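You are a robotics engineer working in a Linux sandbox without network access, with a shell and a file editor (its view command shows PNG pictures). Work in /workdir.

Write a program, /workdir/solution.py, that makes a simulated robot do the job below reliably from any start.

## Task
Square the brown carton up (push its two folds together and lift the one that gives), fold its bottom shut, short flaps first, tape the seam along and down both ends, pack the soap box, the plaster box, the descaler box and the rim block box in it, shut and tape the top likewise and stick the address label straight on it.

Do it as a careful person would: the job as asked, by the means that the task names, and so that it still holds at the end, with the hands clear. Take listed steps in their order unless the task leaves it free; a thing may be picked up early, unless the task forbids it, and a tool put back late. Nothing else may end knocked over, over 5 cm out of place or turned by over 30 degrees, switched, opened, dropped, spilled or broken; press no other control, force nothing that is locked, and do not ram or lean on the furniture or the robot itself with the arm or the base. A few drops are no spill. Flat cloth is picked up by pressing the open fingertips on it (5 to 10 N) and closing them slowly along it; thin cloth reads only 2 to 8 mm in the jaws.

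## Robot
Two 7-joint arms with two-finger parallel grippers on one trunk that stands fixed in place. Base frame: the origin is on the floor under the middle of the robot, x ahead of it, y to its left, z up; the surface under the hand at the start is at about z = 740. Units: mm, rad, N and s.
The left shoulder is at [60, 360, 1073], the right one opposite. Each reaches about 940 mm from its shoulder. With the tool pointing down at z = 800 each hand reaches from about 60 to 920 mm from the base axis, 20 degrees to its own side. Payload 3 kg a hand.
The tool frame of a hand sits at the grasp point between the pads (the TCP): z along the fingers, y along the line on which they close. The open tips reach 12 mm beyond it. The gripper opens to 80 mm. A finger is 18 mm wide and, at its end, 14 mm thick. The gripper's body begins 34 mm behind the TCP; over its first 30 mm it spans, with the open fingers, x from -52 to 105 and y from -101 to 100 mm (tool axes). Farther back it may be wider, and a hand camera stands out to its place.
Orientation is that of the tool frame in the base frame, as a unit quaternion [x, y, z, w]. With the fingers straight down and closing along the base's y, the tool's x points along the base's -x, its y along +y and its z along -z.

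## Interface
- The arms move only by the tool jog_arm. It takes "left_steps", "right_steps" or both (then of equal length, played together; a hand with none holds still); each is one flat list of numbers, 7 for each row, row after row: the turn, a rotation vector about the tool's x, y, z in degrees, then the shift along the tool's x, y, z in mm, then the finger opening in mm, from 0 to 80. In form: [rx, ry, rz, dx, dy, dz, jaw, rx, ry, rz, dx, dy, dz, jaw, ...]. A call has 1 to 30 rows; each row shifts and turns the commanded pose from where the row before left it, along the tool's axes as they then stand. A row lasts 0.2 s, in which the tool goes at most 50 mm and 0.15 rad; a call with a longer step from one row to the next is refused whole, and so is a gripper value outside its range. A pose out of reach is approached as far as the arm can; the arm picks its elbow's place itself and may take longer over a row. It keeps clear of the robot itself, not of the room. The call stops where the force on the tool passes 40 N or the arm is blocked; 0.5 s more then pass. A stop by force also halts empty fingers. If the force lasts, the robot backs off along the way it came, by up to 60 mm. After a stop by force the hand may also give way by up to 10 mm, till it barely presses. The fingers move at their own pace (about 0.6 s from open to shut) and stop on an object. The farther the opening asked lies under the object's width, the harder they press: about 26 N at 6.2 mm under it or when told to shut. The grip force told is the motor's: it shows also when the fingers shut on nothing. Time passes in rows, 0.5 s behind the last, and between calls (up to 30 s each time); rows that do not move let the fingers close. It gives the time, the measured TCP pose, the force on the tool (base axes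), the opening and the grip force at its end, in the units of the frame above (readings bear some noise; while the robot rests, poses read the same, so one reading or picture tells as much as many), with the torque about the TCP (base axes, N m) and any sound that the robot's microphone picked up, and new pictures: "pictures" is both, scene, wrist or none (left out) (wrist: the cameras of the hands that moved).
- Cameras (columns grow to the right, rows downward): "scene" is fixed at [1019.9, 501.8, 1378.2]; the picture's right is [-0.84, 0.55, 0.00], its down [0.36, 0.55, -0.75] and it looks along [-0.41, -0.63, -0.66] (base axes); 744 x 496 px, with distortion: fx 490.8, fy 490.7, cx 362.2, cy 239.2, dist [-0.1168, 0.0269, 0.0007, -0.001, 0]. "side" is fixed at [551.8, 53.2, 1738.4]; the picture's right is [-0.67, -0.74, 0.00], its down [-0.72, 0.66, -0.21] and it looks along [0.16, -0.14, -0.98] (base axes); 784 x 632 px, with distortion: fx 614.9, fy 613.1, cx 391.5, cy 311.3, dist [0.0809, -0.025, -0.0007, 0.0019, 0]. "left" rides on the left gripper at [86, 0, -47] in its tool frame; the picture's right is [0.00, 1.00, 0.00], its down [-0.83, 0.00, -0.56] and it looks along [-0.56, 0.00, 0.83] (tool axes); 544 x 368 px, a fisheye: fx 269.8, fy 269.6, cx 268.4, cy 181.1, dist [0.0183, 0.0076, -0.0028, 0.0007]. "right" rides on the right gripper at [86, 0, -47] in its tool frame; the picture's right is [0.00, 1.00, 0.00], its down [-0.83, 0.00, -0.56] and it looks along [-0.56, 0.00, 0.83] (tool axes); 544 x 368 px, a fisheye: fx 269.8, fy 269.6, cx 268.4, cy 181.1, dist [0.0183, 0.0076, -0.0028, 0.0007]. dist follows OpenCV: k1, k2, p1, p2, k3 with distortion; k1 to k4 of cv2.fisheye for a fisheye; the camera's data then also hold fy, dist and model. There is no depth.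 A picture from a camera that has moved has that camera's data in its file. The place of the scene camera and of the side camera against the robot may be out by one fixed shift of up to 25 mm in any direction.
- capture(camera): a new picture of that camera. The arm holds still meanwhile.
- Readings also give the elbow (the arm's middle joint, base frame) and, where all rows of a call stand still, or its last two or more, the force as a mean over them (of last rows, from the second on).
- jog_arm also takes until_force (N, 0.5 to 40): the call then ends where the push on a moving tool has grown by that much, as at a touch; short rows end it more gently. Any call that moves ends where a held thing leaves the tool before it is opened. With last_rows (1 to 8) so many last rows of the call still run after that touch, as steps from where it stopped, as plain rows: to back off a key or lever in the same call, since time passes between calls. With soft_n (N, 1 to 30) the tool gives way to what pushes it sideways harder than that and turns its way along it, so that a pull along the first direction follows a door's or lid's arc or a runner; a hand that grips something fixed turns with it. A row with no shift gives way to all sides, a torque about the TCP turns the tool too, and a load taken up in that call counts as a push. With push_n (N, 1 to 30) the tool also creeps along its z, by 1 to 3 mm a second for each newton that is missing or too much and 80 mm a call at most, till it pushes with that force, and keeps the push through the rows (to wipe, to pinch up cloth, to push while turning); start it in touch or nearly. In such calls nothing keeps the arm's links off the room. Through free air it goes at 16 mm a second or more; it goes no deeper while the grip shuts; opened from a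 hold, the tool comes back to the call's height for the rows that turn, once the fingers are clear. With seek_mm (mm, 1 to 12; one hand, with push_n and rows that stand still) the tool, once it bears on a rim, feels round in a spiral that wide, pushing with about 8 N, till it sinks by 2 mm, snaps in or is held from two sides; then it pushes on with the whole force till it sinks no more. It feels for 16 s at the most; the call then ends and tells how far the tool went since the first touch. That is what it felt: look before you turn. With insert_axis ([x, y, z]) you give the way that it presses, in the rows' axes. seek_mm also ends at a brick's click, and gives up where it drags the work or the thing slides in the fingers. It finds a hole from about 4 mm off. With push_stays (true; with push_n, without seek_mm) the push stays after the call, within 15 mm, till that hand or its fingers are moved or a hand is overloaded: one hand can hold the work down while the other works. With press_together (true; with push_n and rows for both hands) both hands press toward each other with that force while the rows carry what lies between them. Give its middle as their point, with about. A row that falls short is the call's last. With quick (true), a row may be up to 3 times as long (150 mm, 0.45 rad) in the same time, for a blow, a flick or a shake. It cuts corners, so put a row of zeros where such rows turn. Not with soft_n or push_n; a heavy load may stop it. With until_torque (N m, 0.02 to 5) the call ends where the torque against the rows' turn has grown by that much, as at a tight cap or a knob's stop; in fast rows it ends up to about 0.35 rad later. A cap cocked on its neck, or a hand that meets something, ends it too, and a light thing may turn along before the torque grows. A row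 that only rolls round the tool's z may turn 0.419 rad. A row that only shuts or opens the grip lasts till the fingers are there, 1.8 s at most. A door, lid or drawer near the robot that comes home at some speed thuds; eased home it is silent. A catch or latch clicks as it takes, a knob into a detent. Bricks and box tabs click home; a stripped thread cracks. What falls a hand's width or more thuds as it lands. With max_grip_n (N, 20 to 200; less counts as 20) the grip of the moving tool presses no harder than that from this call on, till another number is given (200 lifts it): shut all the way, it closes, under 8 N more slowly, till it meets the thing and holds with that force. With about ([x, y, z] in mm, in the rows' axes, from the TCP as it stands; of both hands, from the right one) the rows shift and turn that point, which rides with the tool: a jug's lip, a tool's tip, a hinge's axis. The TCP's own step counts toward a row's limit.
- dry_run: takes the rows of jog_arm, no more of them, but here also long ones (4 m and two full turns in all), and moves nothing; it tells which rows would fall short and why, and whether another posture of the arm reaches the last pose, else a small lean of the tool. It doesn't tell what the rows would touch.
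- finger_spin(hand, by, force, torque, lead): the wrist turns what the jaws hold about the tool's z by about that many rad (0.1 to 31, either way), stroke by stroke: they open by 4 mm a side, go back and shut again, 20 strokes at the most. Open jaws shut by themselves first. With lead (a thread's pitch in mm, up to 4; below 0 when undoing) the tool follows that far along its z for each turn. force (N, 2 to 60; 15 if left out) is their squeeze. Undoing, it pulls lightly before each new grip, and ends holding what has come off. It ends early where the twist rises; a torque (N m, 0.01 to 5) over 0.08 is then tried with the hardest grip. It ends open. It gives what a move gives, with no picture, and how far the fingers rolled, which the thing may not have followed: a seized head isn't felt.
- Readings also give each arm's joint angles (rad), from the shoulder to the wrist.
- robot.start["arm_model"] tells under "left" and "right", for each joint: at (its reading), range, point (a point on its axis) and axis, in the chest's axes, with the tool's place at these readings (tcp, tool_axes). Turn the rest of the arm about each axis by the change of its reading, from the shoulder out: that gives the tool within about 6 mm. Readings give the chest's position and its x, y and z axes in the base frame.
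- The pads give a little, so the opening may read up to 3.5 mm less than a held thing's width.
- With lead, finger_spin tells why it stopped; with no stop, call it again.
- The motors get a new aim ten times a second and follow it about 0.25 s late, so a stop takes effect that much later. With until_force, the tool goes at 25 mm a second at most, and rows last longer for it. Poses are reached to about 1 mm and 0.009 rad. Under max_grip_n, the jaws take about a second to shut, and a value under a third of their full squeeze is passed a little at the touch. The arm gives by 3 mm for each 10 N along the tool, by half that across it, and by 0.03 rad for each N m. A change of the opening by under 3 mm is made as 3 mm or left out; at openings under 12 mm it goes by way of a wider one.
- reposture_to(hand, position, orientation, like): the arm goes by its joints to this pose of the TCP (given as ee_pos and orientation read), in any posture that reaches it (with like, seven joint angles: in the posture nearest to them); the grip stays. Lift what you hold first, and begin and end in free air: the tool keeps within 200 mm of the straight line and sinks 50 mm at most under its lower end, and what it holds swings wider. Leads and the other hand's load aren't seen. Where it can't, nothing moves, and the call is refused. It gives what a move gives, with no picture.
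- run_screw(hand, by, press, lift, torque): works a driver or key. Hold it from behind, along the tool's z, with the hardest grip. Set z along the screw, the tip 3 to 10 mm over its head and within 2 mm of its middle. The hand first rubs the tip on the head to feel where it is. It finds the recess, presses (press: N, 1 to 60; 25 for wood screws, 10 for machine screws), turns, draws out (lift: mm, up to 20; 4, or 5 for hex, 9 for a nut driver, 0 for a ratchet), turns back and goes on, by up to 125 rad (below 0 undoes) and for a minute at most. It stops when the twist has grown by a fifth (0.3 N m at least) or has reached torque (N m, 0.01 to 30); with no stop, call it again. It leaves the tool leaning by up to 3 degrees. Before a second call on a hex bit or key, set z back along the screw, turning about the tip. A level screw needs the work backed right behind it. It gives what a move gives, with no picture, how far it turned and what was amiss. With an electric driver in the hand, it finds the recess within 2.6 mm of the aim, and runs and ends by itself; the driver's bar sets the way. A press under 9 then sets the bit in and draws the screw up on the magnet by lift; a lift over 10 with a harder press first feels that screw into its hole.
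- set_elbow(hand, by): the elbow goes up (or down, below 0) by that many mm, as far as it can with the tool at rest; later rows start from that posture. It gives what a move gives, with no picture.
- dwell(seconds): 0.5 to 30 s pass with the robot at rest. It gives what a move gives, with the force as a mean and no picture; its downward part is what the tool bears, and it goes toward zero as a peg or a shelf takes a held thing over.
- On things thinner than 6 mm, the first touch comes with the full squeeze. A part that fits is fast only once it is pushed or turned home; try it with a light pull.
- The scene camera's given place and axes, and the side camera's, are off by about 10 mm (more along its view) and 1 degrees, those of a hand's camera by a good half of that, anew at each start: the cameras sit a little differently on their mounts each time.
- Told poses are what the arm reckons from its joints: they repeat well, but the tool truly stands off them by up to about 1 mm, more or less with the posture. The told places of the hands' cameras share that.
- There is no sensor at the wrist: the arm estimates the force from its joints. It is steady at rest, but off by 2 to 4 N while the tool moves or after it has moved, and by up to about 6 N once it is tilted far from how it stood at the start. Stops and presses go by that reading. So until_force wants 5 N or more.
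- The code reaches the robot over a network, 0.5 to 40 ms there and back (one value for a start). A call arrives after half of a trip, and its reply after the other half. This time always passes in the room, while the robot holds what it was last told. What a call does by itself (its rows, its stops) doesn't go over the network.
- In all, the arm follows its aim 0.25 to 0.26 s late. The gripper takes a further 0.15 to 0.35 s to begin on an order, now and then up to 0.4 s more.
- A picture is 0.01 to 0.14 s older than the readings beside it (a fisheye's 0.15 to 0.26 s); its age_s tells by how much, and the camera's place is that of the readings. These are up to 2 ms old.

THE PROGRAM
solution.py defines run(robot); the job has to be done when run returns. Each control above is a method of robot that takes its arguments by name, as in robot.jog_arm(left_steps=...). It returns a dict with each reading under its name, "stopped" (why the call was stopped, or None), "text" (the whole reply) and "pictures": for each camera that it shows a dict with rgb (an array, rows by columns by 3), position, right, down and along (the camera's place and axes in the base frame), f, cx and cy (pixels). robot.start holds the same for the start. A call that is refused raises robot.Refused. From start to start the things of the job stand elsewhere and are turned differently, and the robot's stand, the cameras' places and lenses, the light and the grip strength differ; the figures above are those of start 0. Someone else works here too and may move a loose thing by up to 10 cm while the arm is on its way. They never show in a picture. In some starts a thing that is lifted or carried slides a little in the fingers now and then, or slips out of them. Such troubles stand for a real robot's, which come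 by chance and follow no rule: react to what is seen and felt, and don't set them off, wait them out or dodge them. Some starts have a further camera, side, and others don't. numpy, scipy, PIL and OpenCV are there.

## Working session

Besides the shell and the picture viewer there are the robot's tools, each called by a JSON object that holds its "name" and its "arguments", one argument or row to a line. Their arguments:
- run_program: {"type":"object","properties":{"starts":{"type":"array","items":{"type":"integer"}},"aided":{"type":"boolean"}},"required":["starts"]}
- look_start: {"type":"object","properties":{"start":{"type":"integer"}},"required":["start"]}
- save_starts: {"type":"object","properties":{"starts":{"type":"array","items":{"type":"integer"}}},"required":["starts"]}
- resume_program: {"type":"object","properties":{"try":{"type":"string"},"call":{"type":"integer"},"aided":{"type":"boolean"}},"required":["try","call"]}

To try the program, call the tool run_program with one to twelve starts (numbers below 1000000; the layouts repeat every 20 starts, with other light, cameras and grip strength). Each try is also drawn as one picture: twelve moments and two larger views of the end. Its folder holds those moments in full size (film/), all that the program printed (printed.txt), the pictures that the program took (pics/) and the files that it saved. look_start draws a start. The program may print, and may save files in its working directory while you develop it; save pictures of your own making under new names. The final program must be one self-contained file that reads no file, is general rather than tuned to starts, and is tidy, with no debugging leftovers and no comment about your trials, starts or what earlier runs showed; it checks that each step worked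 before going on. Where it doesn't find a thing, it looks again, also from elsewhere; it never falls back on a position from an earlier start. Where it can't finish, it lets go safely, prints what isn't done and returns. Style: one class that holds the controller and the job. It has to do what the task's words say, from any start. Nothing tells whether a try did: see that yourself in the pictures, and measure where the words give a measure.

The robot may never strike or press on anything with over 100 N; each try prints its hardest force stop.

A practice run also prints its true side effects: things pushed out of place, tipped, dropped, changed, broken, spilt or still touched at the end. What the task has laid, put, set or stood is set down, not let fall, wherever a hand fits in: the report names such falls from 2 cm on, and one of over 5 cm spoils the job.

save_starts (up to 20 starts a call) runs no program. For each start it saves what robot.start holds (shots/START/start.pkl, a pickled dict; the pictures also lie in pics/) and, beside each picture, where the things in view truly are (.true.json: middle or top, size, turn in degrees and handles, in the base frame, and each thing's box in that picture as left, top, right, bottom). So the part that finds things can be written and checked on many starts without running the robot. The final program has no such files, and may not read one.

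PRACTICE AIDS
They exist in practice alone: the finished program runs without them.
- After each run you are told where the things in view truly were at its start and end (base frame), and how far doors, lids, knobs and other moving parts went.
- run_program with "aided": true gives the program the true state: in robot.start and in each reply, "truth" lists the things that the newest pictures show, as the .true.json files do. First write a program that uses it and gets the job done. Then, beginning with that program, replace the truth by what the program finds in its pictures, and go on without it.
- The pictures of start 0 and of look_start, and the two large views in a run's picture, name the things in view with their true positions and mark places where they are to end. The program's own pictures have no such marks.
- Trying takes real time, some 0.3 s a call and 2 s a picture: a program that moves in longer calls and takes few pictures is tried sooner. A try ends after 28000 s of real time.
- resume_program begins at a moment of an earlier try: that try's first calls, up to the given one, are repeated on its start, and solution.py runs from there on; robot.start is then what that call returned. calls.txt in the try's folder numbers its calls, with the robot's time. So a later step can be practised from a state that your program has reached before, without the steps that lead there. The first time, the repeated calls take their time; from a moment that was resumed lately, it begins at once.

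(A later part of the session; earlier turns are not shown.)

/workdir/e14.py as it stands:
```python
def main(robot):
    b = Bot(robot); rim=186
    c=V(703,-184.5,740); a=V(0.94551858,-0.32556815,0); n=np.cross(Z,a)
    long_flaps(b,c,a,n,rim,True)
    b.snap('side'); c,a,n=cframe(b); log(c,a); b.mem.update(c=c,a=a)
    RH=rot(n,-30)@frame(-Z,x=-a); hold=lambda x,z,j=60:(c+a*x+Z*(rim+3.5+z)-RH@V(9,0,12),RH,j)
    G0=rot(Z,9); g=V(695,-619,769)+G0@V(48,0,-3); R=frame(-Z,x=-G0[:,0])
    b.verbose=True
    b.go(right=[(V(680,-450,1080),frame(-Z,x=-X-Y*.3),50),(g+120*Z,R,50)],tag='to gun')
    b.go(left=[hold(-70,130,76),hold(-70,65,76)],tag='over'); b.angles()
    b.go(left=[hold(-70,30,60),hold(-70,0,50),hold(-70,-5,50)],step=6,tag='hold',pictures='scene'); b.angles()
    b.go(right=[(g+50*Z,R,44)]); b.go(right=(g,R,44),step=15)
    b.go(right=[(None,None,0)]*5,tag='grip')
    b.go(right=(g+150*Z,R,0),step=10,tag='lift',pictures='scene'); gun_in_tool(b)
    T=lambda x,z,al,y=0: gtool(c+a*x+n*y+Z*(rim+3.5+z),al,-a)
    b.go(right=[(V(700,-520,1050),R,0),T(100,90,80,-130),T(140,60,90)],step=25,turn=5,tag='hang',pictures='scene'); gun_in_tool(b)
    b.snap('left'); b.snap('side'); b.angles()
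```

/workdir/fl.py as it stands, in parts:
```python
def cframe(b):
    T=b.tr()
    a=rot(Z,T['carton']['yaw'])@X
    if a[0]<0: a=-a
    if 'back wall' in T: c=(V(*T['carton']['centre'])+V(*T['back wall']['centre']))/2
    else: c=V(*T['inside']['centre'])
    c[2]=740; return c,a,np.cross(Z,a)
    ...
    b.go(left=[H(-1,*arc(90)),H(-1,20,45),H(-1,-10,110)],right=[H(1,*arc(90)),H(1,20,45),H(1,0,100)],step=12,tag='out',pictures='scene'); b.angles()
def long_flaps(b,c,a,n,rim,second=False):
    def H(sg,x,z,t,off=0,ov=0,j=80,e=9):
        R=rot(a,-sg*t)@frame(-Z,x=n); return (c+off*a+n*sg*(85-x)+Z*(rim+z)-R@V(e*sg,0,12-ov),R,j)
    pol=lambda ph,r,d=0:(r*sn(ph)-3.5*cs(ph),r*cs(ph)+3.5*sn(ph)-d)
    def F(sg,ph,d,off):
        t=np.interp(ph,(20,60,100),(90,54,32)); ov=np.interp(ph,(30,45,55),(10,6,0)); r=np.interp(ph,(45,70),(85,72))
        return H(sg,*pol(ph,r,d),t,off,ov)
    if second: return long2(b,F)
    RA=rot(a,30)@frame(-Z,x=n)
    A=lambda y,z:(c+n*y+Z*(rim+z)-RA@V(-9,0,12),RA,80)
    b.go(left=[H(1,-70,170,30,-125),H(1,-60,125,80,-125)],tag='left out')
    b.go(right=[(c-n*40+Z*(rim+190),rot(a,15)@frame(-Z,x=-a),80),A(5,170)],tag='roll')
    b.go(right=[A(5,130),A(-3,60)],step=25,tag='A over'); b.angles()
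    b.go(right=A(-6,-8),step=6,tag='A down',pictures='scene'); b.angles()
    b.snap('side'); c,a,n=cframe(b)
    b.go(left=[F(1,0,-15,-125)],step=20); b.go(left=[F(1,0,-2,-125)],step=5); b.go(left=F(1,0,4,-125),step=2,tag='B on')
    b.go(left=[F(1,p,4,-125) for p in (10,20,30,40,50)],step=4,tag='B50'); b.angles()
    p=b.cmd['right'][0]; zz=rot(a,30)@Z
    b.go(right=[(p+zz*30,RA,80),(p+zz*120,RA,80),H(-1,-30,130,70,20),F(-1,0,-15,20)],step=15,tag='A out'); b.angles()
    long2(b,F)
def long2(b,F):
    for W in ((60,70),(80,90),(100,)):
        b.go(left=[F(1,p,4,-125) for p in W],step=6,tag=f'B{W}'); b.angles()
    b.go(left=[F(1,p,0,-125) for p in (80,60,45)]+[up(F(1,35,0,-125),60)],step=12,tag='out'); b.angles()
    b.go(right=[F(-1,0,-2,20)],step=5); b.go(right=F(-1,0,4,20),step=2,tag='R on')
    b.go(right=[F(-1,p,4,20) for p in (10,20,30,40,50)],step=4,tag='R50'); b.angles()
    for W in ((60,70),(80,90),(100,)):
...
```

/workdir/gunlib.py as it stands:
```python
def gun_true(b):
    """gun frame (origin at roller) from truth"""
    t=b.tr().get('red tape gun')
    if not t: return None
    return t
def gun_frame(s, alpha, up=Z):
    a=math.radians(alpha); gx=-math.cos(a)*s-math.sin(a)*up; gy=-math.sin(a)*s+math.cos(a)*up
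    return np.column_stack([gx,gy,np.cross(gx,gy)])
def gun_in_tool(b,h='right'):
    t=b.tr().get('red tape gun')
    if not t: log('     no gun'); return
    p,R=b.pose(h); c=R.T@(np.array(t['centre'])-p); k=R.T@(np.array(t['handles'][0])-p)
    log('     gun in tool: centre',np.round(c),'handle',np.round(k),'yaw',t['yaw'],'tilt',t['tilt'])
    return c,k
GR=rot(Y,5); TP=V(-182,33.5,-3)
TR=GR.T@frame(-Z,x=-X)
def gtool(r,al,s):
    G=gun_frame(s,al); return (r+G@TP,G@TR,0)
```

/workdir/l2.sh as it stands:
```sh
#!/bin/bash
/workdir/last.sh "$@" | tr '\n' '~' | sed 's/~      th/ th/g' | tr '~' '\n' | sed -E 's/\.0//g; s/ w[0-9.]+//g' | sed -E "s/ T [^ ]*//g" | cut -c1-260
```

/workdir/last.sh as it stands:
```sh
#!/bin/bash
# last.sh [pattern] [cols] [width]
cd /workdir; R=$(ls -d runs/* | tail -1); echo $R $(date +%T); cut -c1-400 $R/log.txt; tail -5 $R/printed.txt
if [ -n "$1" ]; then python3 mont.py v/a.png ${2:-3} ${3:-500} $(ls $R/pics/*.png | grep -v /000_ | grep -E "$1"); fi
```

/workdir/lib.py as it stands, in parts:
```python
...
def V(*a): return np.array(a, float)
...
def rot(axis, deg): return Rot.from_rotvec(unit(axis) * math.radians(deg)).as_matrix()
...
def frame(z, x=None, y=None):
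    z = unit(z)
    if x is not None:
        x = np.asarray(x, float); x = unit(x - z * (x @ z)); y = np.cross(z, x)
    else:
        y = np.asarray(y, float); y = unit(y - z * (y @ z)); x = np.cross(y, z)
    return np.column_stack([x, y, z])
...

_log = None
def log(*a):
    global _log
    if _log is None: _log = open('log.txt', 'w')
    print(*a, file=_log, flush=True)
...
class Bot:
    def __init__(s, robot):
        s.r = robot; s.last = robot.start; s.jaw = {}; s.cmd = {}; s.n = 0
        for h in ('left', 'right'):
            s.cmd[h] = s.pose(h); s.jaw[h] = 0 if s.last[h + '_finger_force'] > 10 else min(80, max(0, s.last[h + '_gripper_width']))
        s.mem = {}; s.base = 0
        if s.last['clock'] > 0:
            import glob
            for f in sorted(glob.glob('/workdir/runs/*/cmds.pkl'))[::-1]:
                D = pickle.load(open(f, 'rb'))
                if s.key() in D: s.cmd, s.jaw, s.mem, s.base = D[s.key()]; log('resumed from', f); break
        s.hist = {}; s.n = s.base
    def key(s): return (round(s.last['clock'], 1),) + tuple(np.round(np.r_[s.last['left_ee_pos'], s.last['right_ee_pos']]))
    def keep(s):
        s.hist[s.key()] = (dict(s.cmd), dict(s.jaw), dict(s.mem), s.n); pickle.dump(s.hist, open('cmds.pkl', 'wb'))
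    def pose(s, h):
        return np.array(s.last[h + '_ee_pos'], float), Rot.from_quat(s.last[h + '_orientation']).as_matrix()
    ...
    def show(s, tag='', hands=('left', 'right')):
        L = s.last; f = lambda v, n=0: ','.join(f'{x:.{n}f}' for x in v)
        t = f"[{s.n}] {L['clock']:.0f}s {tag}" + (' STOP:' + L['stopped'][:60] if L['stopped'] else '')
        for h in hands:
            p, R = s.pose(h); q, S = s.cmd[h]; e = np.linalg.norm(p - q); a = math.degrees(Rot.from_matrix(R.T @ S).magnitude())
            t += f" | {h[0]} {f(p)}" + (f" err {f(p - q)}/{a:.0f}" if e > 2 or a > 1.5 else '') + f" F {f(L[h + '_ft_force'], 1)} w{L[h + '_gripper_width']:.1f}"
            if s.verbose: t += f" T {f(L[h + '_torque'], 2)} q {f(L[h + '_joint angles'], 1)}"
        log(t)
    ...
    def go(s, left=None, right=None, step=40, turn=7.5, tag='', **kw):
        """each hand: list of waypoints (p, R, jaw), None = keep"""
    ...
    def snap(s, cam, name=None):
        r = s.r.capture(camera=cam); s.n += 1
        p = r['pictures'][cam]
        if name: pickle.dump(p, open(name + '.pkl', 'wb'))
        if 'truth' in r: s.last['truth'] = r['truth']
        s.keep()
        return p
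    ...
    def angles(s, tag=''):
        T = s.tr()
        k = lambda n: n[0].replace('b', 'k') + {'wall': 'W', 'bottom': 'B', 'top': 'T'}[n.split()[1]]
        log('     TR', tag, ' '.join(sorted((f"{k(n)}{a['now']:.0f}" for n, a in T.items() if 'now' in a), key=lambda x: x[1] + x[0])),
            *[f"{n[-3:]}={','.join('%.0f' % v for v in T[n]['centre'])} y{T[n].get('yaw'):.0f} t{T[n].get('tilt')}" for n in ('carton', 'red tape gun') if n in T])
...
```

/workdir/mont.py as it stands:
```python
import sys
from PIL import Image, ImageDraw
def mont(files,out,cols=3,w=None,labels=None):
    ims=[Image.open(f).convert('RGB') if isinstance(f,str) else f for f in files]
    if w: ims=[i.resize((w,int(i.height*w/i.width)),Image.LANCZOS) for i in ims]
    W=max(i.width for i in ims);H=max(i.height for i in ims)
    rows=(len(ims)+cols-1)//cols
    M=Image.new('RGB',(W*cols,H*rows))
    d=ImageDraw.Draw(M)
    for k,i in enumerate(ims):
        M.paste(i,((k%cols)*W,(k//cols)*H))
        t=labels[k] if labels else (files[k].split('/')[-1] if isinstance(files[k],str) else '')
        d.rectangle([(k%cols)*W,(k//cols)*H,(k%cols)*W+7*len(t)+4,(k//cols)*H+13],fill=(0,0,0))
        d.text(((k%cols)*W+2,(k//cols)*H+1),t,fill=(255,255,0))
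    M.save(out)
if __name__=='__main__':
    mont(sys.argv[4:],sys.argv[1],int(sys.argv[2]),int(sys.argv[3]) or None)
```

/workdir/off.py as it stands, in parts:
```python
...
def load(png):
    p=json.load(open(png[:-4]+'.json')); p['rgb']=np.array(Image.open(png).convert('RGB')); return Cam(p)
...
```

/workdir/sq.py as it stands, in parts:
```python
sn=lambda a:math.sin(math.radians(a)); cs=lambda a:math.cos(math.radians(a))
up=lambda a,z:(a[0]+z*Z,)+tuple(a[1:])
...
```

```bash
cd /workdir; ls runs/035*/ ; python3 - <<'EOF'
s=open('lib.py').read()
i=s.index("        if s.last['clock'] > 0:"); j=s.index("        s.hist = {}")
s=s[:i]+"        if RESUME: s.cmd, s.jaw, s.mem, s.base = pickle.loads(RESUME)\n"+s[j:]
s=s.replace("s.hist[s.key()] =","s.hist[s.n] =")
s=s.replace("_log = None\n","_log = None; RESUME = None\n")
open('lib.py','w').write(s)
f=open('fl.py').read()
i=f.index("def long_flaps")
f=f[:i]+'''def long_flaps(b,c,a,n,rim,second=False):
    def H(sg,x,z,t,off=0,ov=0,j=80,e=9):
        R=rot(a,-sg*t)@frame(-Z,x=n); return (c+off*a+n*sg*(85-x)+Z*(rim+z)-R@V(e*sg,0,12-ov),R,j)
    pol=lambda ph,r,d=0:(r*sn(ph)-3.5*cs(ph),r*cs(ph)+3.5*sn(ph)-d)
    F=lambda sg,ph,d:H(sg,*pol(ph,85,d),np.interp(ph,(15,80),(90,58)),-145,16)
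    RA=rot(a,30)@frame(-Z,x=n)
    A=lambda y,z:(c+n*y+Z*(rim+z)-RA@V(-9,0,12),RA,80)
    if not second:
        b.go(left=[H(1,-70,170,30,-125),H(1,-60,125,80,-125)],tag='left out')
        b.go(right=[(c-n*40+Z*(rim+190),rot(a,15)@frame(-Z,x=-a),80),A(5,170)],tag='roll')
        b.go(right=[A(5,130),A(-3,60)],step=25,tag='A over'); b.angles()
        b.go(right=A(-6,-8),step=6,tag='A down',pictures='scene'); b.angles()
    b.snap('side'); c,a,n=cframe(b)
    b.go(left=[F(1,0,-15)],step=20); b.go(left=[F(1,0,-2)],step=5); b.go(left=F(1,0,4),step=2,tag='B on')
    b.go(left=[F(1,p,4) for p in (10,20,30,40,45)],step=4,tag='B45'); b.angles()
    p=b.cmd['right'][0]; zz=rot(a,30)@Z
    b.go(right=[(p+zz*30,RA,80),(p+zz*120,RA,80),H(-1,-30,130,70,-100),F(-1,0,-25)],step=15,tag='A out'); b.angles()
    for W in ((55,65),(75,82)):
        b.go(left=[F(1,p,4) for p in W],step=6,tag=f'B{W}'); b.angles()
    b.go(left=[F(1,p,0) for p in (70,55,40)]+[up(F(1,30,0),50),H(1,-40,130,70,-145)],step=12,tag='out'); b.angles()
    b.go(right=[F(-1,0,-2)],step=5); b.go(right=F(-1,0,4),step=2,tag='R on')
    b.go(right=[F(-1,p,4) for p in (10,20,30,40,45)],step=4,tag='R45'); b.angles()
    for W in ((55,65),(75,82)):
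        b.go(right=[F(-1,p,4) for p in W],step=6,tag=f'R{W}'); b.angles()
    b.go(right=[F(-1,p,0) for p in (70,55,40)]+[up(F(-1,30,0),60)],step=12,tag='out',pictures='scene'); b.angles()
'''
open('fl.py','w').write(f)
EOF
cat > mk.sh <<'EOF'
#!/bin/bash
# mk.sh [-r try call] files
cd /workdir; T=""; if [ "$1" = -r ]; then T=$2; C=$3; shift 3; fi
cat lib.py cam.py kin.py "$@" > solution.py
if [ -n "$T" ]; then python3 - >> solution.py <<EOP
import pickle,glob
D=pickle.load(open(glob.glob('runs/${T}_*/cmds.pkl')[0],'rb')); v=[v for v in D.values() if v[3]<=$C]; v=max(v,key=lambda v:v[3])
print('RESUME =',repr(pickle.dumps(v[:3]+($C,))))
EOP
fi
python3 -c "import ast;ast.parse(open('solution.py').read())"
EOF
./mk.sh -r 035 47 sq.py fl.py gunlib.py e14.py; python3 -c "
import pickle;D=pickle.load(open('/workdir/runs/035_start8/cmds.pkl','rb'));print([(k[0],v[3]) for k,v in D.items()])"; sed -n 44,48p runs/035*/calls.txt
```

```text
calls.txt
cmds.pkl
film
film.png
log.txt
pics
printed.txt
solution.py
[(77.0, 43), (80.4, 44), (86.2, 45), (87.7, 46), (90.6, 48), (92.0, 49), (93.2, 50), (94.3, 51), (98.9, 52), (103.0, 53), (104.2, 54), (105.3, 55), (109.8, 56), (111.6, 57), (113.6, 59)]
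44 80.4 s jog_arm
45 86.2 s jog_arm
46 87.7 s jog_arm
47 90.6 s jog_arm
48 90.7 s capture
```

{"name": "resume_program", "arguments": {
  "try": "035_start8",
  "call": 47,
  "aided": true
}}

```text
start 8: the program ran to its end; ended at 103 s after 7 calls; force stops 0; side effects: supplies right is still touched; supplies back bottom is still touched; supplies front bottom is still touched; picture: runs/037_start8/film.png
truly, at the start (base frame, mm): brown carton middle [760.0, -165.0, 742.0], turned -90.0 degrees; soap box middle [770.0, 40.0, 755.0], turned -87.0 degrees; brown carton inside top [715.0, -165.0, 828.0], turned -90.0 degrees; plaster box middle [770.0, 165.0, 753.0], turned -94.0 degrees; descaler box middle [675.0, 40.0, 757.0], turned -92.0 degrees; rim block box middle [675.0, 165.0, 756.0], turned -85.0 degrees; address label middle [895.0, 70.0, 815.0], turned -90.0 degrees; brown carton back bottom flap middle [666.0, -335.0, 752.0], turned to 0.0 degrees (shut 90.0, open 0.0); brown carton right bottom flap middle [670.0, -370.0, 745.0], turned to -0.0 degrees (shut 90.0, open 0.0); brown carton back wall middle [760.0, -335.0, 752.0], turned to 178.0 degrees (shut 90.0, open 0.0); brown carton front bottom flap middle [666.0, -165.0, 742.0], turned to 0.0 degrees (shut 90.0, open 0.0); brown carton right wall middle [760.0, -370.0, 745.0], turned to 2.0 degrees (shut 90.0, open 0.0); brown carton left bottom flap middle [670.0, -130.0, 749.0], turned to 0.0 degrees (shut 90.0, open 0.0); brown carton left wall middle [760.0, -130.0, 749.0], turned to 2.0 degrees (shut 90.0, open 0.0); label feeder middle [921.0, 70.0, 777.0], turned -90.0 degrees; brown carton back top flap middle [854.0, -335.0, 752.0], turned to 0.0 degrees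 (shut 90.0, open 0.0)
truly, at the end (base frame, mm): brown carton middle [740.0, -79.0, 877.0], turned 144.0 degrees; soap box middle [770.0, 40.0, 755.0], turned -87.0 degrees; brown carton inside top [689.0, -150.0, 921.0], turned 144.0 degrees; plaster box middle [770.0, 165.0, 753.0], turned -94.0 degrees; descaler box middle [675.0, 40.0, 757.0], turned -92.0 degrees; rim block box middle [675.0, 165.0, 756.0], turned -85.0 degrees; address label middle [895.0, 70.0, 815.0], turned -90.0 degrees; brown carton back bottom flap middle [611.0, -246.0, 948.0], turned to -59.0 degrees (shut 90.0, open 0.0); brown carton right bottom flap middle [621.0, -103.0, 926.0], turned to 85.2 degrees (shut 90.0, open 0.0); brown carton right wall middle [588.0, -76.0, 876.0], turned to 87.7 degrees (shut 90.0, open 0.0); brown carton back wall middle [633.0, -216.0, 876.0], turned to 92.3 degrees (shut 90.0, open 0.0); brown carton front bottom flap middle [721.0, -105.0, 956.0], turned to 48.4 degrees (shut 90.0, open 0.0); brown carton left bottom flap middle [751.0, -192.0, 924.0], turned to 88.8 degrees (shut 90.0, open 0.0); brown carton right top flap middle [589.0, -76.0, 786.0], turned to 1.3 degrees (shut 90.0, open 0.0); brown carton back top flap middle [629.0, -222.0, 782.0], turned to -10.0 degrees (shut 90.0, open 0.0); brown carton left wall middle [785.0, -219.0, 877.0], turned to 87.7 degrees (shut 90.0, open 0.0)
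truly, parts that move: brown carton back bottom flap turns from 90 (shut) to 0 (open) degrees: 0 at the start, -59 to 0 on the way, -59 at the end; brown carton right bottom flap turns from 90 (shut) to 0 (open) degrees: -0 at the start, -0 to 91.6 on the way, 85.2 at the end; brown carton back wall turns from 90 (shut) to 0 (open) degrees: 178 at the start, 92.3 to 178 on the way, 92.3 at the end; brown carton front bottom flap turns from 90 (shut) to 0 (open) degrees: 0 at the start, -0.7 to 48.4 on the way, 48.4 at the end; brown carton right wall turns from 90 (shut) to 0 (open) degrees: 2 at the start, 2 to 87.7 on the way, 87.7 at the end; brown carton left bottom flap turns from 90 (shut) to 0 (open) degrees: 0 at the start, 0 to 91 on the way, 88.8 at the end; brown carton left wall turns from 90 (shut) to 0 (open) degrees: 2 at the start, 2 to 87.7 on the way, 87.7 at the end; brown carton back top flap turns from 90 (shut) to 0 (open) degrees: 0 at the start, -10 to 1.1 on the way, -10 at the end
```

```bash
cd /workdir; ./l2.sh 'scene|left' 3 540
```

```text
runs/037_start8 23:54:57
[49] 92s  | l 594,-58,1035 F 2.5,3.1,-5.4
[50] 93s  | l 594,-58,1023 F 1.7,1.3,-0.4
[51] 94s B on | l 593,-59,1022 err -1,-1,6/1 F 0.9,2.9,11.3
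[52] 98s B45 | l 572,-119,996 err -1,-2,3/1 F 1.6,3.1,4.8
     TR  fB46 kB-1 lB91 rB92 fT0 kT1 kW92 lW88 rW88 ton=735,-104,876 y161 t90
[53] 103s A out | r 541,-227,981 err 3,-10,-64/3 F 2.2,-12.5,9.6
     resync right
ABORT
```

```bash
cd /workdir; cat runs/037*/log.txt | tail -4;  cat runs/037*/calls.txt | tail -4; python3 mont.py v/a.png 3 520 $(ls runs/037*/film/*.png | tail -6)
```

```text
     TR  fB46 kB-1 lB91 rB92 fT0 kT1 kW92 lW88 rW88 ton=735,-104,876 y161 t90
[53] 103s A out | r 541,-227,981 err 3,-10,-64/3 F 2.2,-12.5,9.6 w79.5
     resync right
ABORT
51 94.3 s jog_arm
52 98.5 s jog_arm
53 103.2 s jog_arm
54 103.3 s capture
```

View /workdir/v/a.png

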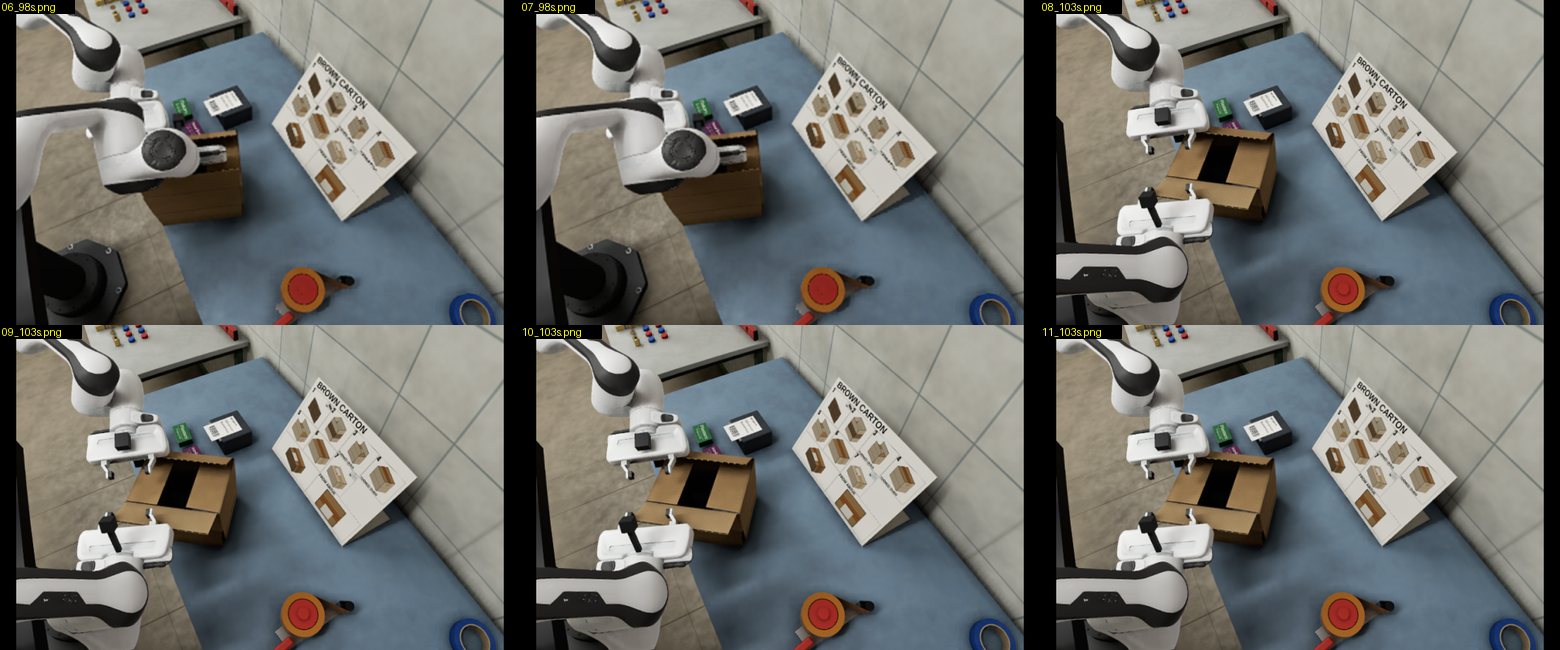

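```bash
cd /workdir; ./mk.sh -r 035 48 sq.py fl.py gunlib.py e14.py
```

```text
(no output)
```

{"name": "resume_program", "arguments": {
  "try": "035_start8",
  "call": 48,
  "aided": true
}}

```text
start 8: the program ran to its end; ended at 155 s after 27 calls; force stops 0; side effects: supplies back bottom is still touched; supplies front bottom is still touched; supplies gun is still touched; picture: runs/038_start8/film.png
truly, at the start (base frame, mm): brown carton middle [760.0, -165.0, 742.0], turned -90.0 degrees; soap box middle [770.0, 40.0, 755.0], turned -87.0 degrees; brown carton inside top [715.0, -165.0, 828.0], turned -90.0 degrees; plaster box middle [770.0, 165.0, 753.0], turned -94.0 degrees; descaler box middle [675.0, 40.0, 757.0], turned -92.0 degrees; rim block box middle [675.0, 165.0, 756.0], turned -85.0 degrees; address label middle [895.0, 70.0, 815.0], turned -90.0 degrees; brown carton back bottom flap middle [666.0, -335.0, 752.0], turned to 0.0 degrees (shut 90.0, open 0.0); brown carton right bottom flap middle [670.0, -370.0, 745.0], turned to -0.0 degrees (shut 90.0, open 0.0); brown carton back wall middle [760.0, -335.0, 752.0], turned to 178.0 degrees (shut 90.0, open 0.0); brown carton front bottom flap middle [666.0, -165.0, 742.0], turned to 0.0 degrees (shut 90.0, open 0.0); brown carton right wall middle [760.0, -370.0, 745.0], turned to 2.0 degrees (shut 90.0, open 0.0); brown carton left bottom flap middle [670.0, -130.0, 749.0], turned to 0.0 degrees (shut 90.0, open 0.0); brown carton left wall middle [760.0, -130.0, 749.0], turned to 2.0 degrees (shut 90.0, open 0.0); label feeder middle [921.0, 70.0, 777.0], turned -90.0 degrees; brown carton back top flap middle [854.0, -335.0, 752.0], turned to 0.0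 degrees (shut 90.0, open 0.0)
truly, at the end (base frame, mm): brown carton middle [744.0, -75.0, 876.0], turned 159.0 degrees; soap box middle [770.0, 40.0, 755.0], turned -87.0 degrees; brown carton inside top [714.0, -156.0, 921.0], turned 159.0 degrees; plaster box middle [770.0, 165.0, 753.0], turned -94.0 degrees; descaler box middle [675.0, 40.0, 757.0], turned -92.0 degrees; rim block box middle [675.0, 165.0, 756.0], turned -85.0 degrees; address label middle [895.0, 70.0, 815.0], turned -90.0 degrees; brown carton right bottom flap middle [636.0, -129.0, 924.0], turned to 89.3 degrees (shut 90.0, open 0.0); brown carton back bottom flap middle [692.0, -197.0, 940.0], turned to 72.4 degrees (shut 90.0, open 0.0); red tape gun middle [882.0, -245.0, 1127.0], turned -106.0 degrees; brown carton right wall middle [597.0, -112.0, 876.0], turned to 87.8 degrees (shut 90.0, open 0.0); brown carton front bottom flap middle [729.0, -115.0, 931.0], turned to 84.7 degrees (shut 90.0, open 0.0); brown carton back wall middle [677.0, -235.0, 876.0], turned to 92.2 degrees (shut 90.0, open 0.0); brown carton left bottom flap middle [785.0, -181.0, 924.0], turned to 89.6 degrees (shut 90.0, open 0.0); brown carton right top flap middle [598.0, -113.0, 787.0], turned to 1.3 degrees (shut 90.0, open 0.0); brown carton back top flap middle [678.0, -234.0, 783.0], turned to 1.8 degrees (shut 90.0, open 0.0)
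truly, parts that move: brown carton back bottom flap turns from 90 (shut) to 0 (open) degrees: 0 at the start, -1.3 to 83.8 on the way, 72.4 at the end; brown carton right bottom flap turns from 90 (shut) to 0 (open) degrees: -0 at the start, -0 to 91.6 on the way, 89.3 at the end; brown carton back wall turns from 90 (shut) to 0 (open) degrees: 178 at the start, 90.7 to 178 on the way, 92.2 at the end; brown carton front bottom flap turns from 90 (shut) to 0 (open) degrees: 0 at the start, -0.7 to 84.7 on the way, 84.7 at the end; brown carton right wall turns from 90 (shut) to 0 (open) degrees: 2 at the start, 2 to 89.3 on the way, 87.8 at the end; brown carton left bottom flap turns from 90 (shut) to 0 (open) degrees: 0 at the start, 0 to 91 on the way, 89.6 at the end; brown carton left wall turns from 90 (shut) to 0 (open) degrees: 2 at the start, 2 to 87.8 on the way, 87.7 at the end; brown carton back top flap turns from 90 (shut) to 0 (open) degrees: 0 at the start, 0 to 1.8 on the way, 1.8 at the end
```

```bash
cd /workdir; ./l2.sh 'scene|left' 3 540
```

```text
runs/038_start8 23:57:38
[50] 92s  | l 593,-58,1035 F 2.2,3,-5.8
[51] 93s  | l 593,-58,1023 F 0.7,1.6,-2
[52] 94s B on | l 593,-59,1022 err -1,-1,6/1 F 0.3,3,10.5
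[53] 98s B45 | l 572,-119,996 err -1,-2,4/1 F 0.1,4.1,4.2
     TR  fB45 kB-1 lB91 rB92 fT0 kT1 kW92 lW88 rW88 ton=735,-104,876 y161 t90
[54] 103s A out | r 539,-216,1046 F 0.3,-0.3,0.5
     TR  fB46 kB0 lB89 rB85 fT2 kT-0 rT1 kW92 rW88 ton=737,-105,876 y159 t90
[55] 105s B(55, 65) | l 567,-136,970 err -0,-1,3/1 F 1.4,6.6,3.4
     TR  fB65 kB-0 lB89 rB87 fT2 kT0 rT1 kW92 rW88 ton=737,-105,876 y159 t90
[56] 106s B(75, 82) | l 564,-145,945 err -0,-1,2/1 F 0.8,3.4,2.3
     TR  fB82 kB-0 lB90 rB89 fT2 kT0 rT1 kW92 rW88 ton=737,-105,876 y159 t90
[57] 111s out | l 610,-12,1068 F 1.8,1.2,-2.9
     TR  fB39 kB-0 lB89 rB84 kT0 rT1 kW92 lW88 rW88 ton=738,-103,876 y159 t90
[58] 112s  | r 539,-216,1023 F 0.3,-0.2,0.6
[59] 114s R on | r 540,-215,1021 err 1,2,5/1 F -1.9,-0.3,11.3
[60] 118s R45 | r 562,-156,996 err 2,1,4/1 F 1.2,-0.4,8.3
     TR  fB30 kB45 lB86 rB88 fT0 kT0 rT1 kW91 rW89 ton=735,-103,877 y158 t90
[61] 120s R(55, 65) | r 568,-138,971 err 2,1,3/1 F -0.3,0.1,4.6
     TR  fB30 kB67 lB88 rB89 fT0 kT1 rT1 kW91 rW89 ton=735,-102,878 y159 t90
[62] 121s R(75, 82) | r 571,-129,945 err 2,2,3/1 F 0.6,0.1,4.2
     TR  fB30 kB84 lB89 rB90 fT1 kT1 rT1 kW92 rW88 ton=736,-100,877 y160 t90
[63] 124s out | r 554,-174,1070 F 0.2,0.6,0.6
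     TR  fB30 kB41 lB88 rB89 fT1 kT1 rT1 kW92 rW88 ton=733,-99,876 y161 t90
[ 701.  -179.5  740. ] [ 0.94551858 -0.32556815 -0.        ]
[65] 130s to gun | r 743,-610,885 F 0.1,0.4,1.5 q -0.5,0.8,0.2,1.4,-0.1,1,-0.4
[66] 133s over | l 636,-158,1011 F -3.8,0.7,3.5 q 0.9,0.6,-0.2,1.6,-0.2,0.5,0.6
     TR  fB40 kB41 lB89 rB89 rT1 kW92 lW88 rW88 ton=736,-92,876 y160 t88 gun=784,-586,769 y10 t0
[67] 136s hold | l 635,-160,954 err -1,-3,15/2 F -5.4,4.5,21.1 q 0.9,0.6,-0.2,1.6,-0.2,0.4,0.6
     TR  fB84 kB70 lB90 rB89 kT1 rT1 kW92 rW88 ton=744,-74,876 y159 t90 gun=784,-586,769 y10 t0
[68] 137s  | r 742,-609,816 err -1,2,-0/0 F -0.3,1.1,1.3 q -0.5,0.9,0.1,1.4,-0.1,0.9,-0.4
[69] 139s  | r 742,-609,765 err -0,2,-1/0 F -1.3,-0.1,0.5 q -0.5,1,0.2,1.4,-0.2,0.8,-0.4
[70] 141s grip | r 742,-609,765 err -1,2,-1/0 F 2,-0.2,1.1 q -0.5,1,0.2,1.4,-0.2,0.8,-0.4
[71] 145s lift | r 743,-609,915 err 1,2,-1/0 F 0.9,-0.9,-3.8 q -0.5,0.7,0.2,1.4,-0.1,1,-0.4
     gun in tool: centre [-45.  18.  -4.] handle [48. -0. -4.] yaw 9 tilt 0
[73] 155s hang | r 868,-234,1172 F 0.1,-0.1,-2.8 q -0.3,0.8,0.4,1.2,1.3,1.1,1.3
     gun in tool: centre [-45.  18.  -4.] handle [48. -0. -4.] yaw -106 tilt 86
     TR  fB85 kB72 lB90 rB89 kT2 rT1 kW92 rW88 ton=744,-75,876 y159 t90 gun=882,-245,1128 y-106 t86
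```

```bash
cd /workdir
cat >> fl.py <<'EOF'
def hold_flaps(b,c,a,n,rim,x=-70):
    RH=rot(n,-30)@frame(-Z,x=-a); H=lambda z,j:(c+a*x+Z*(rim+z)-RH@V(9,0,12),RH,j)
    b.go(left=[H(140,80),H(82,80)],tag='over')
    b.go(left=[H(85*cs(p)+3.5*sn(p)-3,float(np.clip(2*(80-85*sn(p)+3.5*cs(p)),24,80))) for p in range(30,91,5)]+[H(-2,24)],step=6,tag='hold',pictures='scene'); b.angles()
EOF
cat > e15.py <<'EOF'
def main(robot):
    b = Bot(robot); rim=186; c=b.mem['c']; a=b.mem['a']; n=np.cross(Z,a)
    hold_flaps(b,c,a,n,rim)
    b.snap('side'); c,a,n=cframe(b); log(c,a); b.mem.update(c=c,a=a)
    G0=rot(Z,9); g=V(695,-619,769)+G0@V(48,0,-3); R=frame(-Z,x=-G0[:,0])
    b.go(right=[(g+50*Z,R,44)]); b.go(right=(g,R,44),step=15)
    b.go(right=[(None,None,0)]*5,tag='grip')
    b.go(right=(g+150*Z,R,0),step=10,tag='lift',pictures='scene'); gun_in_tool(b)
    T=lambda x,z,al,y=0: gtool(c+a*x+n*y+Z*(rim+3.5+z),al,-a)
    b.verbose=True
    b.go(right=[(V(700,-520,1050),R,0),T(100,90,80,-130),T(150,60,90),T(150,-50,100)],step=25,turn=5,tag='hang',pictures='scene'); gun_in_tool(b)
    b.verbose=False
    b.go(right=T(125,-50,100),step=2,until_force=6,tag='touch',pictures='scene'); gun_in_tool(b); b.angles()
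    x=(b.pose('right')[0]-T(0,-50,100)[0])@a; log('x',x); b.snap('side')
EOF
./mk.sh -r 038 65 sq.py fl.py gunlib.py e15.py
```

```text
(no output)
```

{"name": "resume_program", "arguments": {
  "try": "038_start8",
  "call": 65,
  "aided": true
}}

```text
start 8: the program ran to its end; ended at 160 s after 11 calls; force stops 0; side effects: supplies back bottom is still touched; supplies front bottom is still touched; supplies gun is still touched; picture: runs/039_start8/film.png
truly, at the start (base frame, mm): brown carton middle [760.0, -165.0, 742.0], turned -90.0 degrees; soap box middle [770.0, 40.0, 755.0], turned -87.0 degrees; brown carton inside top [715.0, -165.0, 828.0], turned -90.0 degrees; plaster box middle [770.0, 165.0, 753.0], turned -94.0 degrees; descaler box middle [675.0, 40.0, 757.0], turned -92.0 degrees; rim block box middle [675.0, 165.0, 756.0], turned -85.0 degrees; address label middle [895.0, 70.0, 815.0], turned -90.0 degrees; brown carton back bottom flap middle [666.0, -335.0, 752.0], turned to 0.0 degrees (shut 90.0, open 0.0); brown carton right bottom flap middle [670.0, -370.0, 745.0], turned to -0.0 degrees (shut 90.0, open 0.0); brown carton back wall middle [760.0, -335.0, 752.0], turned to 178.0 degrees (shut 90.0, open 0.0); brown carton front bottom flap middle [666.0, -165.0, 742.0], turned to 0.0 degrees (shut 90.0, open 0.0); brown carton right wall middle [760.0, -370.0, 745.0], turned to 2.0 degrees (shut 90.0, open 0.0); brown carton left bottom flap middle [670.0, -130.0, 749.0], turned to 0.0 degrees (shut 90.0, open 0.0); brown carton left wall middle [760.0, -130.0, 749.0], turned to 2.0 degrees (shut 90.0, open 0.0); label feeder middle [921.0, 70.0, 777.0], turned -90.0 degrees; brown carton back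 top flap middle [854.0, -335.0, 752.0], turned to 0.0 degrees (shut 90.0, open 0.0)
truly, at the end (base frame, mm): brown carton middle [737.0, -88.0, 876.0], turned 161.0 degrees; soap box middle [770.0, 40.0, 755.0], turned -87.0 degrees; brown carton inside top [708.0, -170.0, 921.0], turned 161.0 degrees; plaster box middle [770.0, 165.0, 753.0], turned -94.0 degrees; descaler box middle [675.0, 40.0, 757.0], turned -92.0 degrees; rim block box middle [675.0, 165.0, 756.0], turned -85.0 degrees; address label middle [895.0, 70.0, 815.0], turned -90.0 degrees; brown carton right bottom flap middle [630.0, -144.0, 923.0], turned to 89.6 degrees (shut 90.0, open 0.0); brown carton back bottom flap middle [687.0, -209.0, 931.0], turned to 85.0 degrees (shut 90.0, open 0.0); red tape gun middle [896.0, -240.0, 1008.0], turned -167.0 degrees; brown carton right wall middle [590.0, -128.0, 876.0], turned to 87.7 degrees (shut 90.0, open 0.0); brown carton front bottom flap middle [723.0, -129.0, 929.0], turned to 86.1 degrees (shut 90.0, open 0.0); brown carton back wall middle [673.0, -250.0, 876.0], turned to 92.3 degrees (shut 90.0, open 0.0); brown carton left bottom flap middle [780.0, -194.0, 923.0], turned to 89.6 degrees (shut 90.0, open 0.0); brown carton right top flap middle [591.0, -129.0, 786.0], turned to 1.3 degrees (shut 90.0, open 0.0); brown carton left wall middle [820.0, -210.0, 876.0], turned to 87.7 degrees (shut 90.0, open 0.0)
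truly, parts that move: brown carton back bottom flap turns from 90 (shut) to 0 (open) degrees: 0 at the start, -1.3 to 85 on the way, 85 at the end; brown carton right bottom flap turns from 90 (shut) to 0 (open) degrees: -0 at the start, -0 to 91.6 on the way, 89.6 at the end; brown carton back wall turns from 90 (shut) to 0 (open) degrees: 178 at the start, 90.7 to 178 on the way, 92.3 at the end; brown carton front bottom flap turns from 90 (shut) to 0 (open) degrees: 0 at the start, -0.7 to 86.1 on the way, 86.1 at the end; brown carton right wall turns from 90 (shut) to 0 (open) degrees: 2 at the start, 2 to 89.3 on the way, 87.7 at the end; brown carton left bottom flap turns from 90 (shut) to 0 (open) degrees: 0 at the start, 0 to 91 on the way, 89.6 at the end; brown carton left wall turns from 90 (shut) to 0 (open) degrees: 2 at the start, 2 to 87.8 on the way, 87.7 at the end; brown carton back top flap turns from 90 (shut) to 0 (open) degrees: 0 at the start, -0.9 to 1.4 on the way, -0.9 at the end
```

```bash
cd /workdir; ./l2.sh 'scene|side' 3 620
```

```text
runs/039_start8 00:00:58
[66] 133s over | l 636,-159,1024 F -3.5,1.6,0.6
[67] 138s hold | l 636,-161,949 err -0,-3,10/0 F -4.3,0,16.5
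     TR  fB86 kB85 lB90 rB90 kT-1 rT1 kW92 rW88 ton=737,-89,876 y161 t90 gun=784,-586,769 y10 t0
[ 705.  -169.5  740. ] [ 0.94551858 -0.32556815 -0.        ]
[69] 140s  | r 742,-609,815 err -1,2,-1/0 F -0.4,-2.1,0.6
[70] 141s  | r 742,-609,766 err -0,2,-0/0 F 0.5,0,0.6
[71] 143s grip | r 741,-609,765 err -1,3,-1/0 F -1.4,0.3,2.1
[72] 147s lift | r 741,-610,914 err -1,2,-2/0 F 0.3,-0.4,-4.1
     gun in tool: centre [-46.  17.  -3.] handle [48. -0. -3.] yaw 9 tilt 0
[74] 157s hang | r 910,-236,1054 F -0.4,-0.1,-3.3 q -0.2,1.1,0.4,0.8,1.2,1.2,1.4
     gun in tool: centre [-45.  17.  -3.] handle [48. -0. -4.] yaw -175 tilt 86
[75] 160s touch | r 887,-229,1055 err 2,-1,2/1 F 4.5,-2,-4.9
     gun in tool: centre [-45.  19.  -3.] handle [48. -1. -4.] yaw -167 tilt 85
     TR  fB86 kB85 lB90 rB90 rT1 kW92 lW88 rW88 ton=737,-88,876 y161 t90 gun=896,-240,1008 y-167 t85
x 127.17998886488903
```

View /workdir/v/a.png

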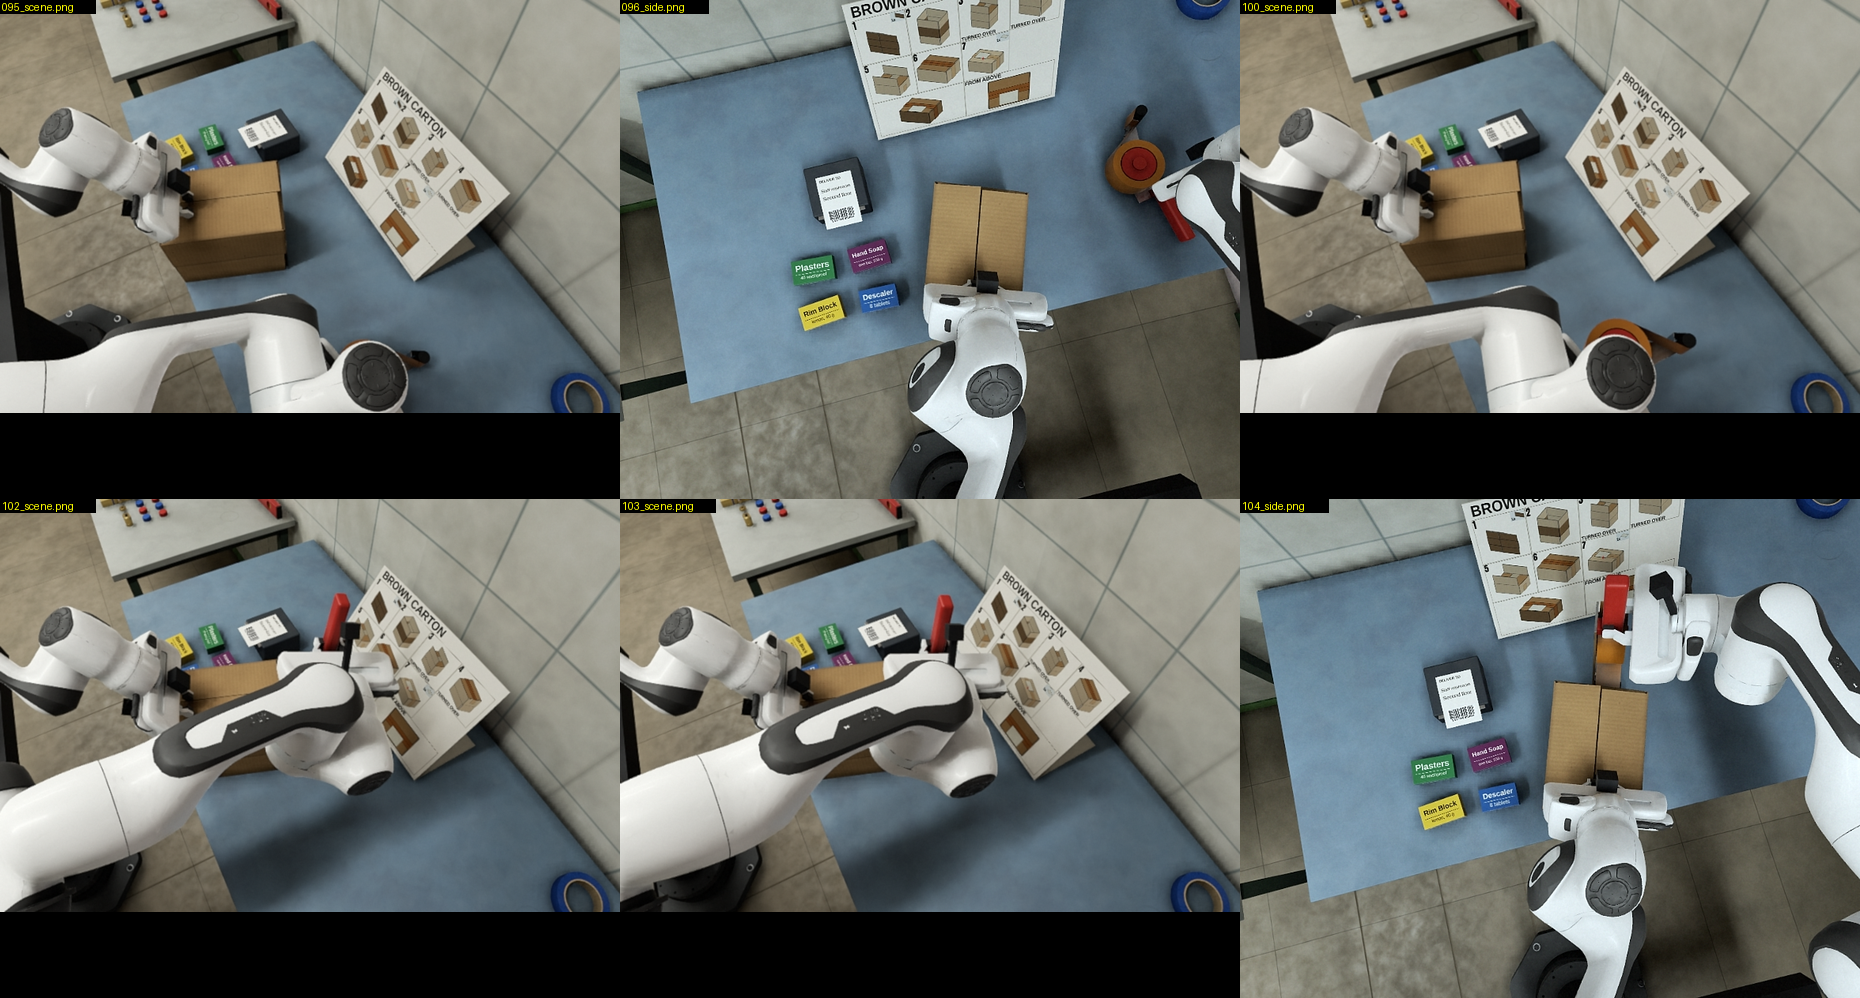

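```bash
cd /workdir
cat > e15.py <<'EOF'
def main(robot):
    b = Bot(robot); rim=186; c=b.mem['c']; a=b.mem['a']; n=np.cross(Z,a)
    T=lambda x,z,al,y=0: gtool(c+a*x+n*y+Z*(rim+3.5+z),al,-a)
    def st(tag,*W,step=4,pic=None):
        b.go(right=[T(*w) for w in W],step=step,turn=3,tag=tag); gun_in_tool(b); b.show('',('left',))
        if pic: b.snap(pic)
    st('up',(126,-50,100),(126,-25,100))
    st('up',(126,-3,100),pic='side')
    st('corner',(126,5,97),(122,10,93),(112,10,88),pic='side'); b.angles()
    st('top',(70,9,82),pic='side'); b.angles()
    st('top',(30,8,80))
    st('top',(-10,8,80),pic='side'); b.angles(); b.snap('left'); b.snap('scene')
EOF
./mk.sh -r 039 75 sq.py fl.py gunlib.py e15.py
```

```text
(no output)
```

{"name": "resume_program", "arguments": {
  "try": "039_start8",
  "call": 75,
  "aided": true
}}

```text
start 8: the program ran to its end; ended at 178 s after 12 calls; force stops 0; side effects: supplies back bottom is still touched; supplies front bottom is still touched; supplies gun is still touched; picture: runs/040_start8/film.png
truly, at the start (base frame, mm): brown carton middle [760.0, -165.0, 742.0], turned -90.0 degrees; soap box middle [770.0, 40.0, 755.0], turned -87.0 degrees; brown carton inside top [715.0, -165.0, 828.0], turned -90.0 degrees; plaster box middle [770.0, 165.0, 753.0], turned -94.0 degrees; descaler box middle [675.0, 40.0, 757.0], turned -92.0 degrees; rim block box middle [675.0, 165.0, 756.0], turned -85.0 degrees; address label middle [895.0, 70.0, 815.0], turned -90.0 degrees; brown carton back bottom flap middle [666.0, -335.0, 752.0], turned to 0.0 degrees (shut 90.0, open 0.0); brown carton right bottom flap middle [670.0, -370.0, 745.0], turned to -0.0 degrees (shut 90.0, open 0.0); brown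 carton back wall middle [760.0, -335.0, 752.0], turned to 178.0 degrees (shut 90.0, open 0.0); brown carton front bottom flap middle [666.0, -165.0, 742.0], turned to 0.0 degrees (shut 90.0, open 0.0); brown carton right wall middle [760.0, -370.0, 745.0], turned to 2.0 degrees (shut 90.0, open 0.0); brown carton left bottom flap middle [670.0, -130.0, 749.0], turned to 0.0 degrees (shut 90.0, open 0.0); brown carton left wall middle [760.0, -130.0, 749.0], turned to 2.0 degrees (shut 90.0, open 0.0); label feeder middle [921.0, 70.0, 777.0], turned -90.0 degrees; brown carton back top flap middle [854.0, -335.0, 752.0], turned to 0.0 degrees (shut 90.0, open 0.0)
truly, at the end (base frame, mm): brown carton middle [737.0, -88.0, 876.0], turned 161.0 degrees; soap box middle [770.0, 40.0, 755.0], turned -87.0 degrees; brown carton inside top [708.0, -169.0, 921.0], turned 161.0 degrees; plaster box middle [770.0, 165.0, 753.0], turned -94.0 degrees; descaler box middle [675.0, 40.0, 757.0], turned -92.0 degrees; rim block box middle [675.0, 165.0, 756.0], turned -85.0 degrees; address label middle [895.0, 70.0, 815.0], turned -90.0 degrees; brown carton right bottom flap middle [630.0, -144.0, 923.0], turned to 89.6 degrees (shut 90.0, open 0.0); brown carton back bottom flap middle [687.0, -208.0, 930.0], turned to 86.1 degrees (shut 90.0, open 0.0); red tape gun middle [735.0, -184.0, 1094.0], turned -35.0 degrees; brown carton right wall middle [590.0, -128.0, 876.0], turned to 87.7 degrees (shut 90.0, open 0.0); brown carton front bottom flap middle [722.0, -128.0, 929.0], turned to 87.1 degrees (shut 90.0, open 0.0); brown carton back wall middle [673.0, -249.0, 876.0], turned to 92.3 degrees (shut 90.0, open 0.0); brown carton left bottom flap middle [780.0, -193.0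, 923.0], turned to 89.7 degrees (shut 90.0, open 0.0); brown carton right top flap middle [591.0, -129.0, 786.0], turned to 1.3 degrees (shut 90.0, open 0.0); brown carton back top flap middle [673.0, -251.0, 783.0], turned to -1.0 degrees (shut 90.0, open 0.0)
truly, parts that move: brown carton back bottom flap turns from 90 (shut) to 0 (open) degrees: 0 at the start, 0 to 86.1 on the way, 86.1 at the end; brown carton right bottom flap turns from 90 (shut) to 0 (open) degrees: -0 at the start, -0 to 89.6 on the way, 89.6 at the end; brown carton back wall turns from 90 (shut) to 0 (open) degrees: 178 at the start, 92.3 to 178 on the way, 92.3 at the end; brown carton front bottom flap turns from 90 (shut) to 0 (open) degrees: 0 at the start, 0 to 87.1 on the way, 87.1 at the end; brown carton right wall turns from 90 (shut) to 0 (open) degrees: 2 at the start, 2 to 87.7 on the way, 87.7 at the end; brown carton left bottom flap turns from 90 (shut) to 0 (open) degrees: 0 at the start, 0 to 89.7 on the way, 89.7 at the end; brown carton left wall turns from 90 (shut) to 0 (open) degrees: 2 at the start, 2 to 87.7 on the way, 87.7 at the end; brown carton back top flap turns from 90 (shut) to 0 (open) degrees: 0 at the start, -1.1 to 0 on the way, -1 at the end
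```

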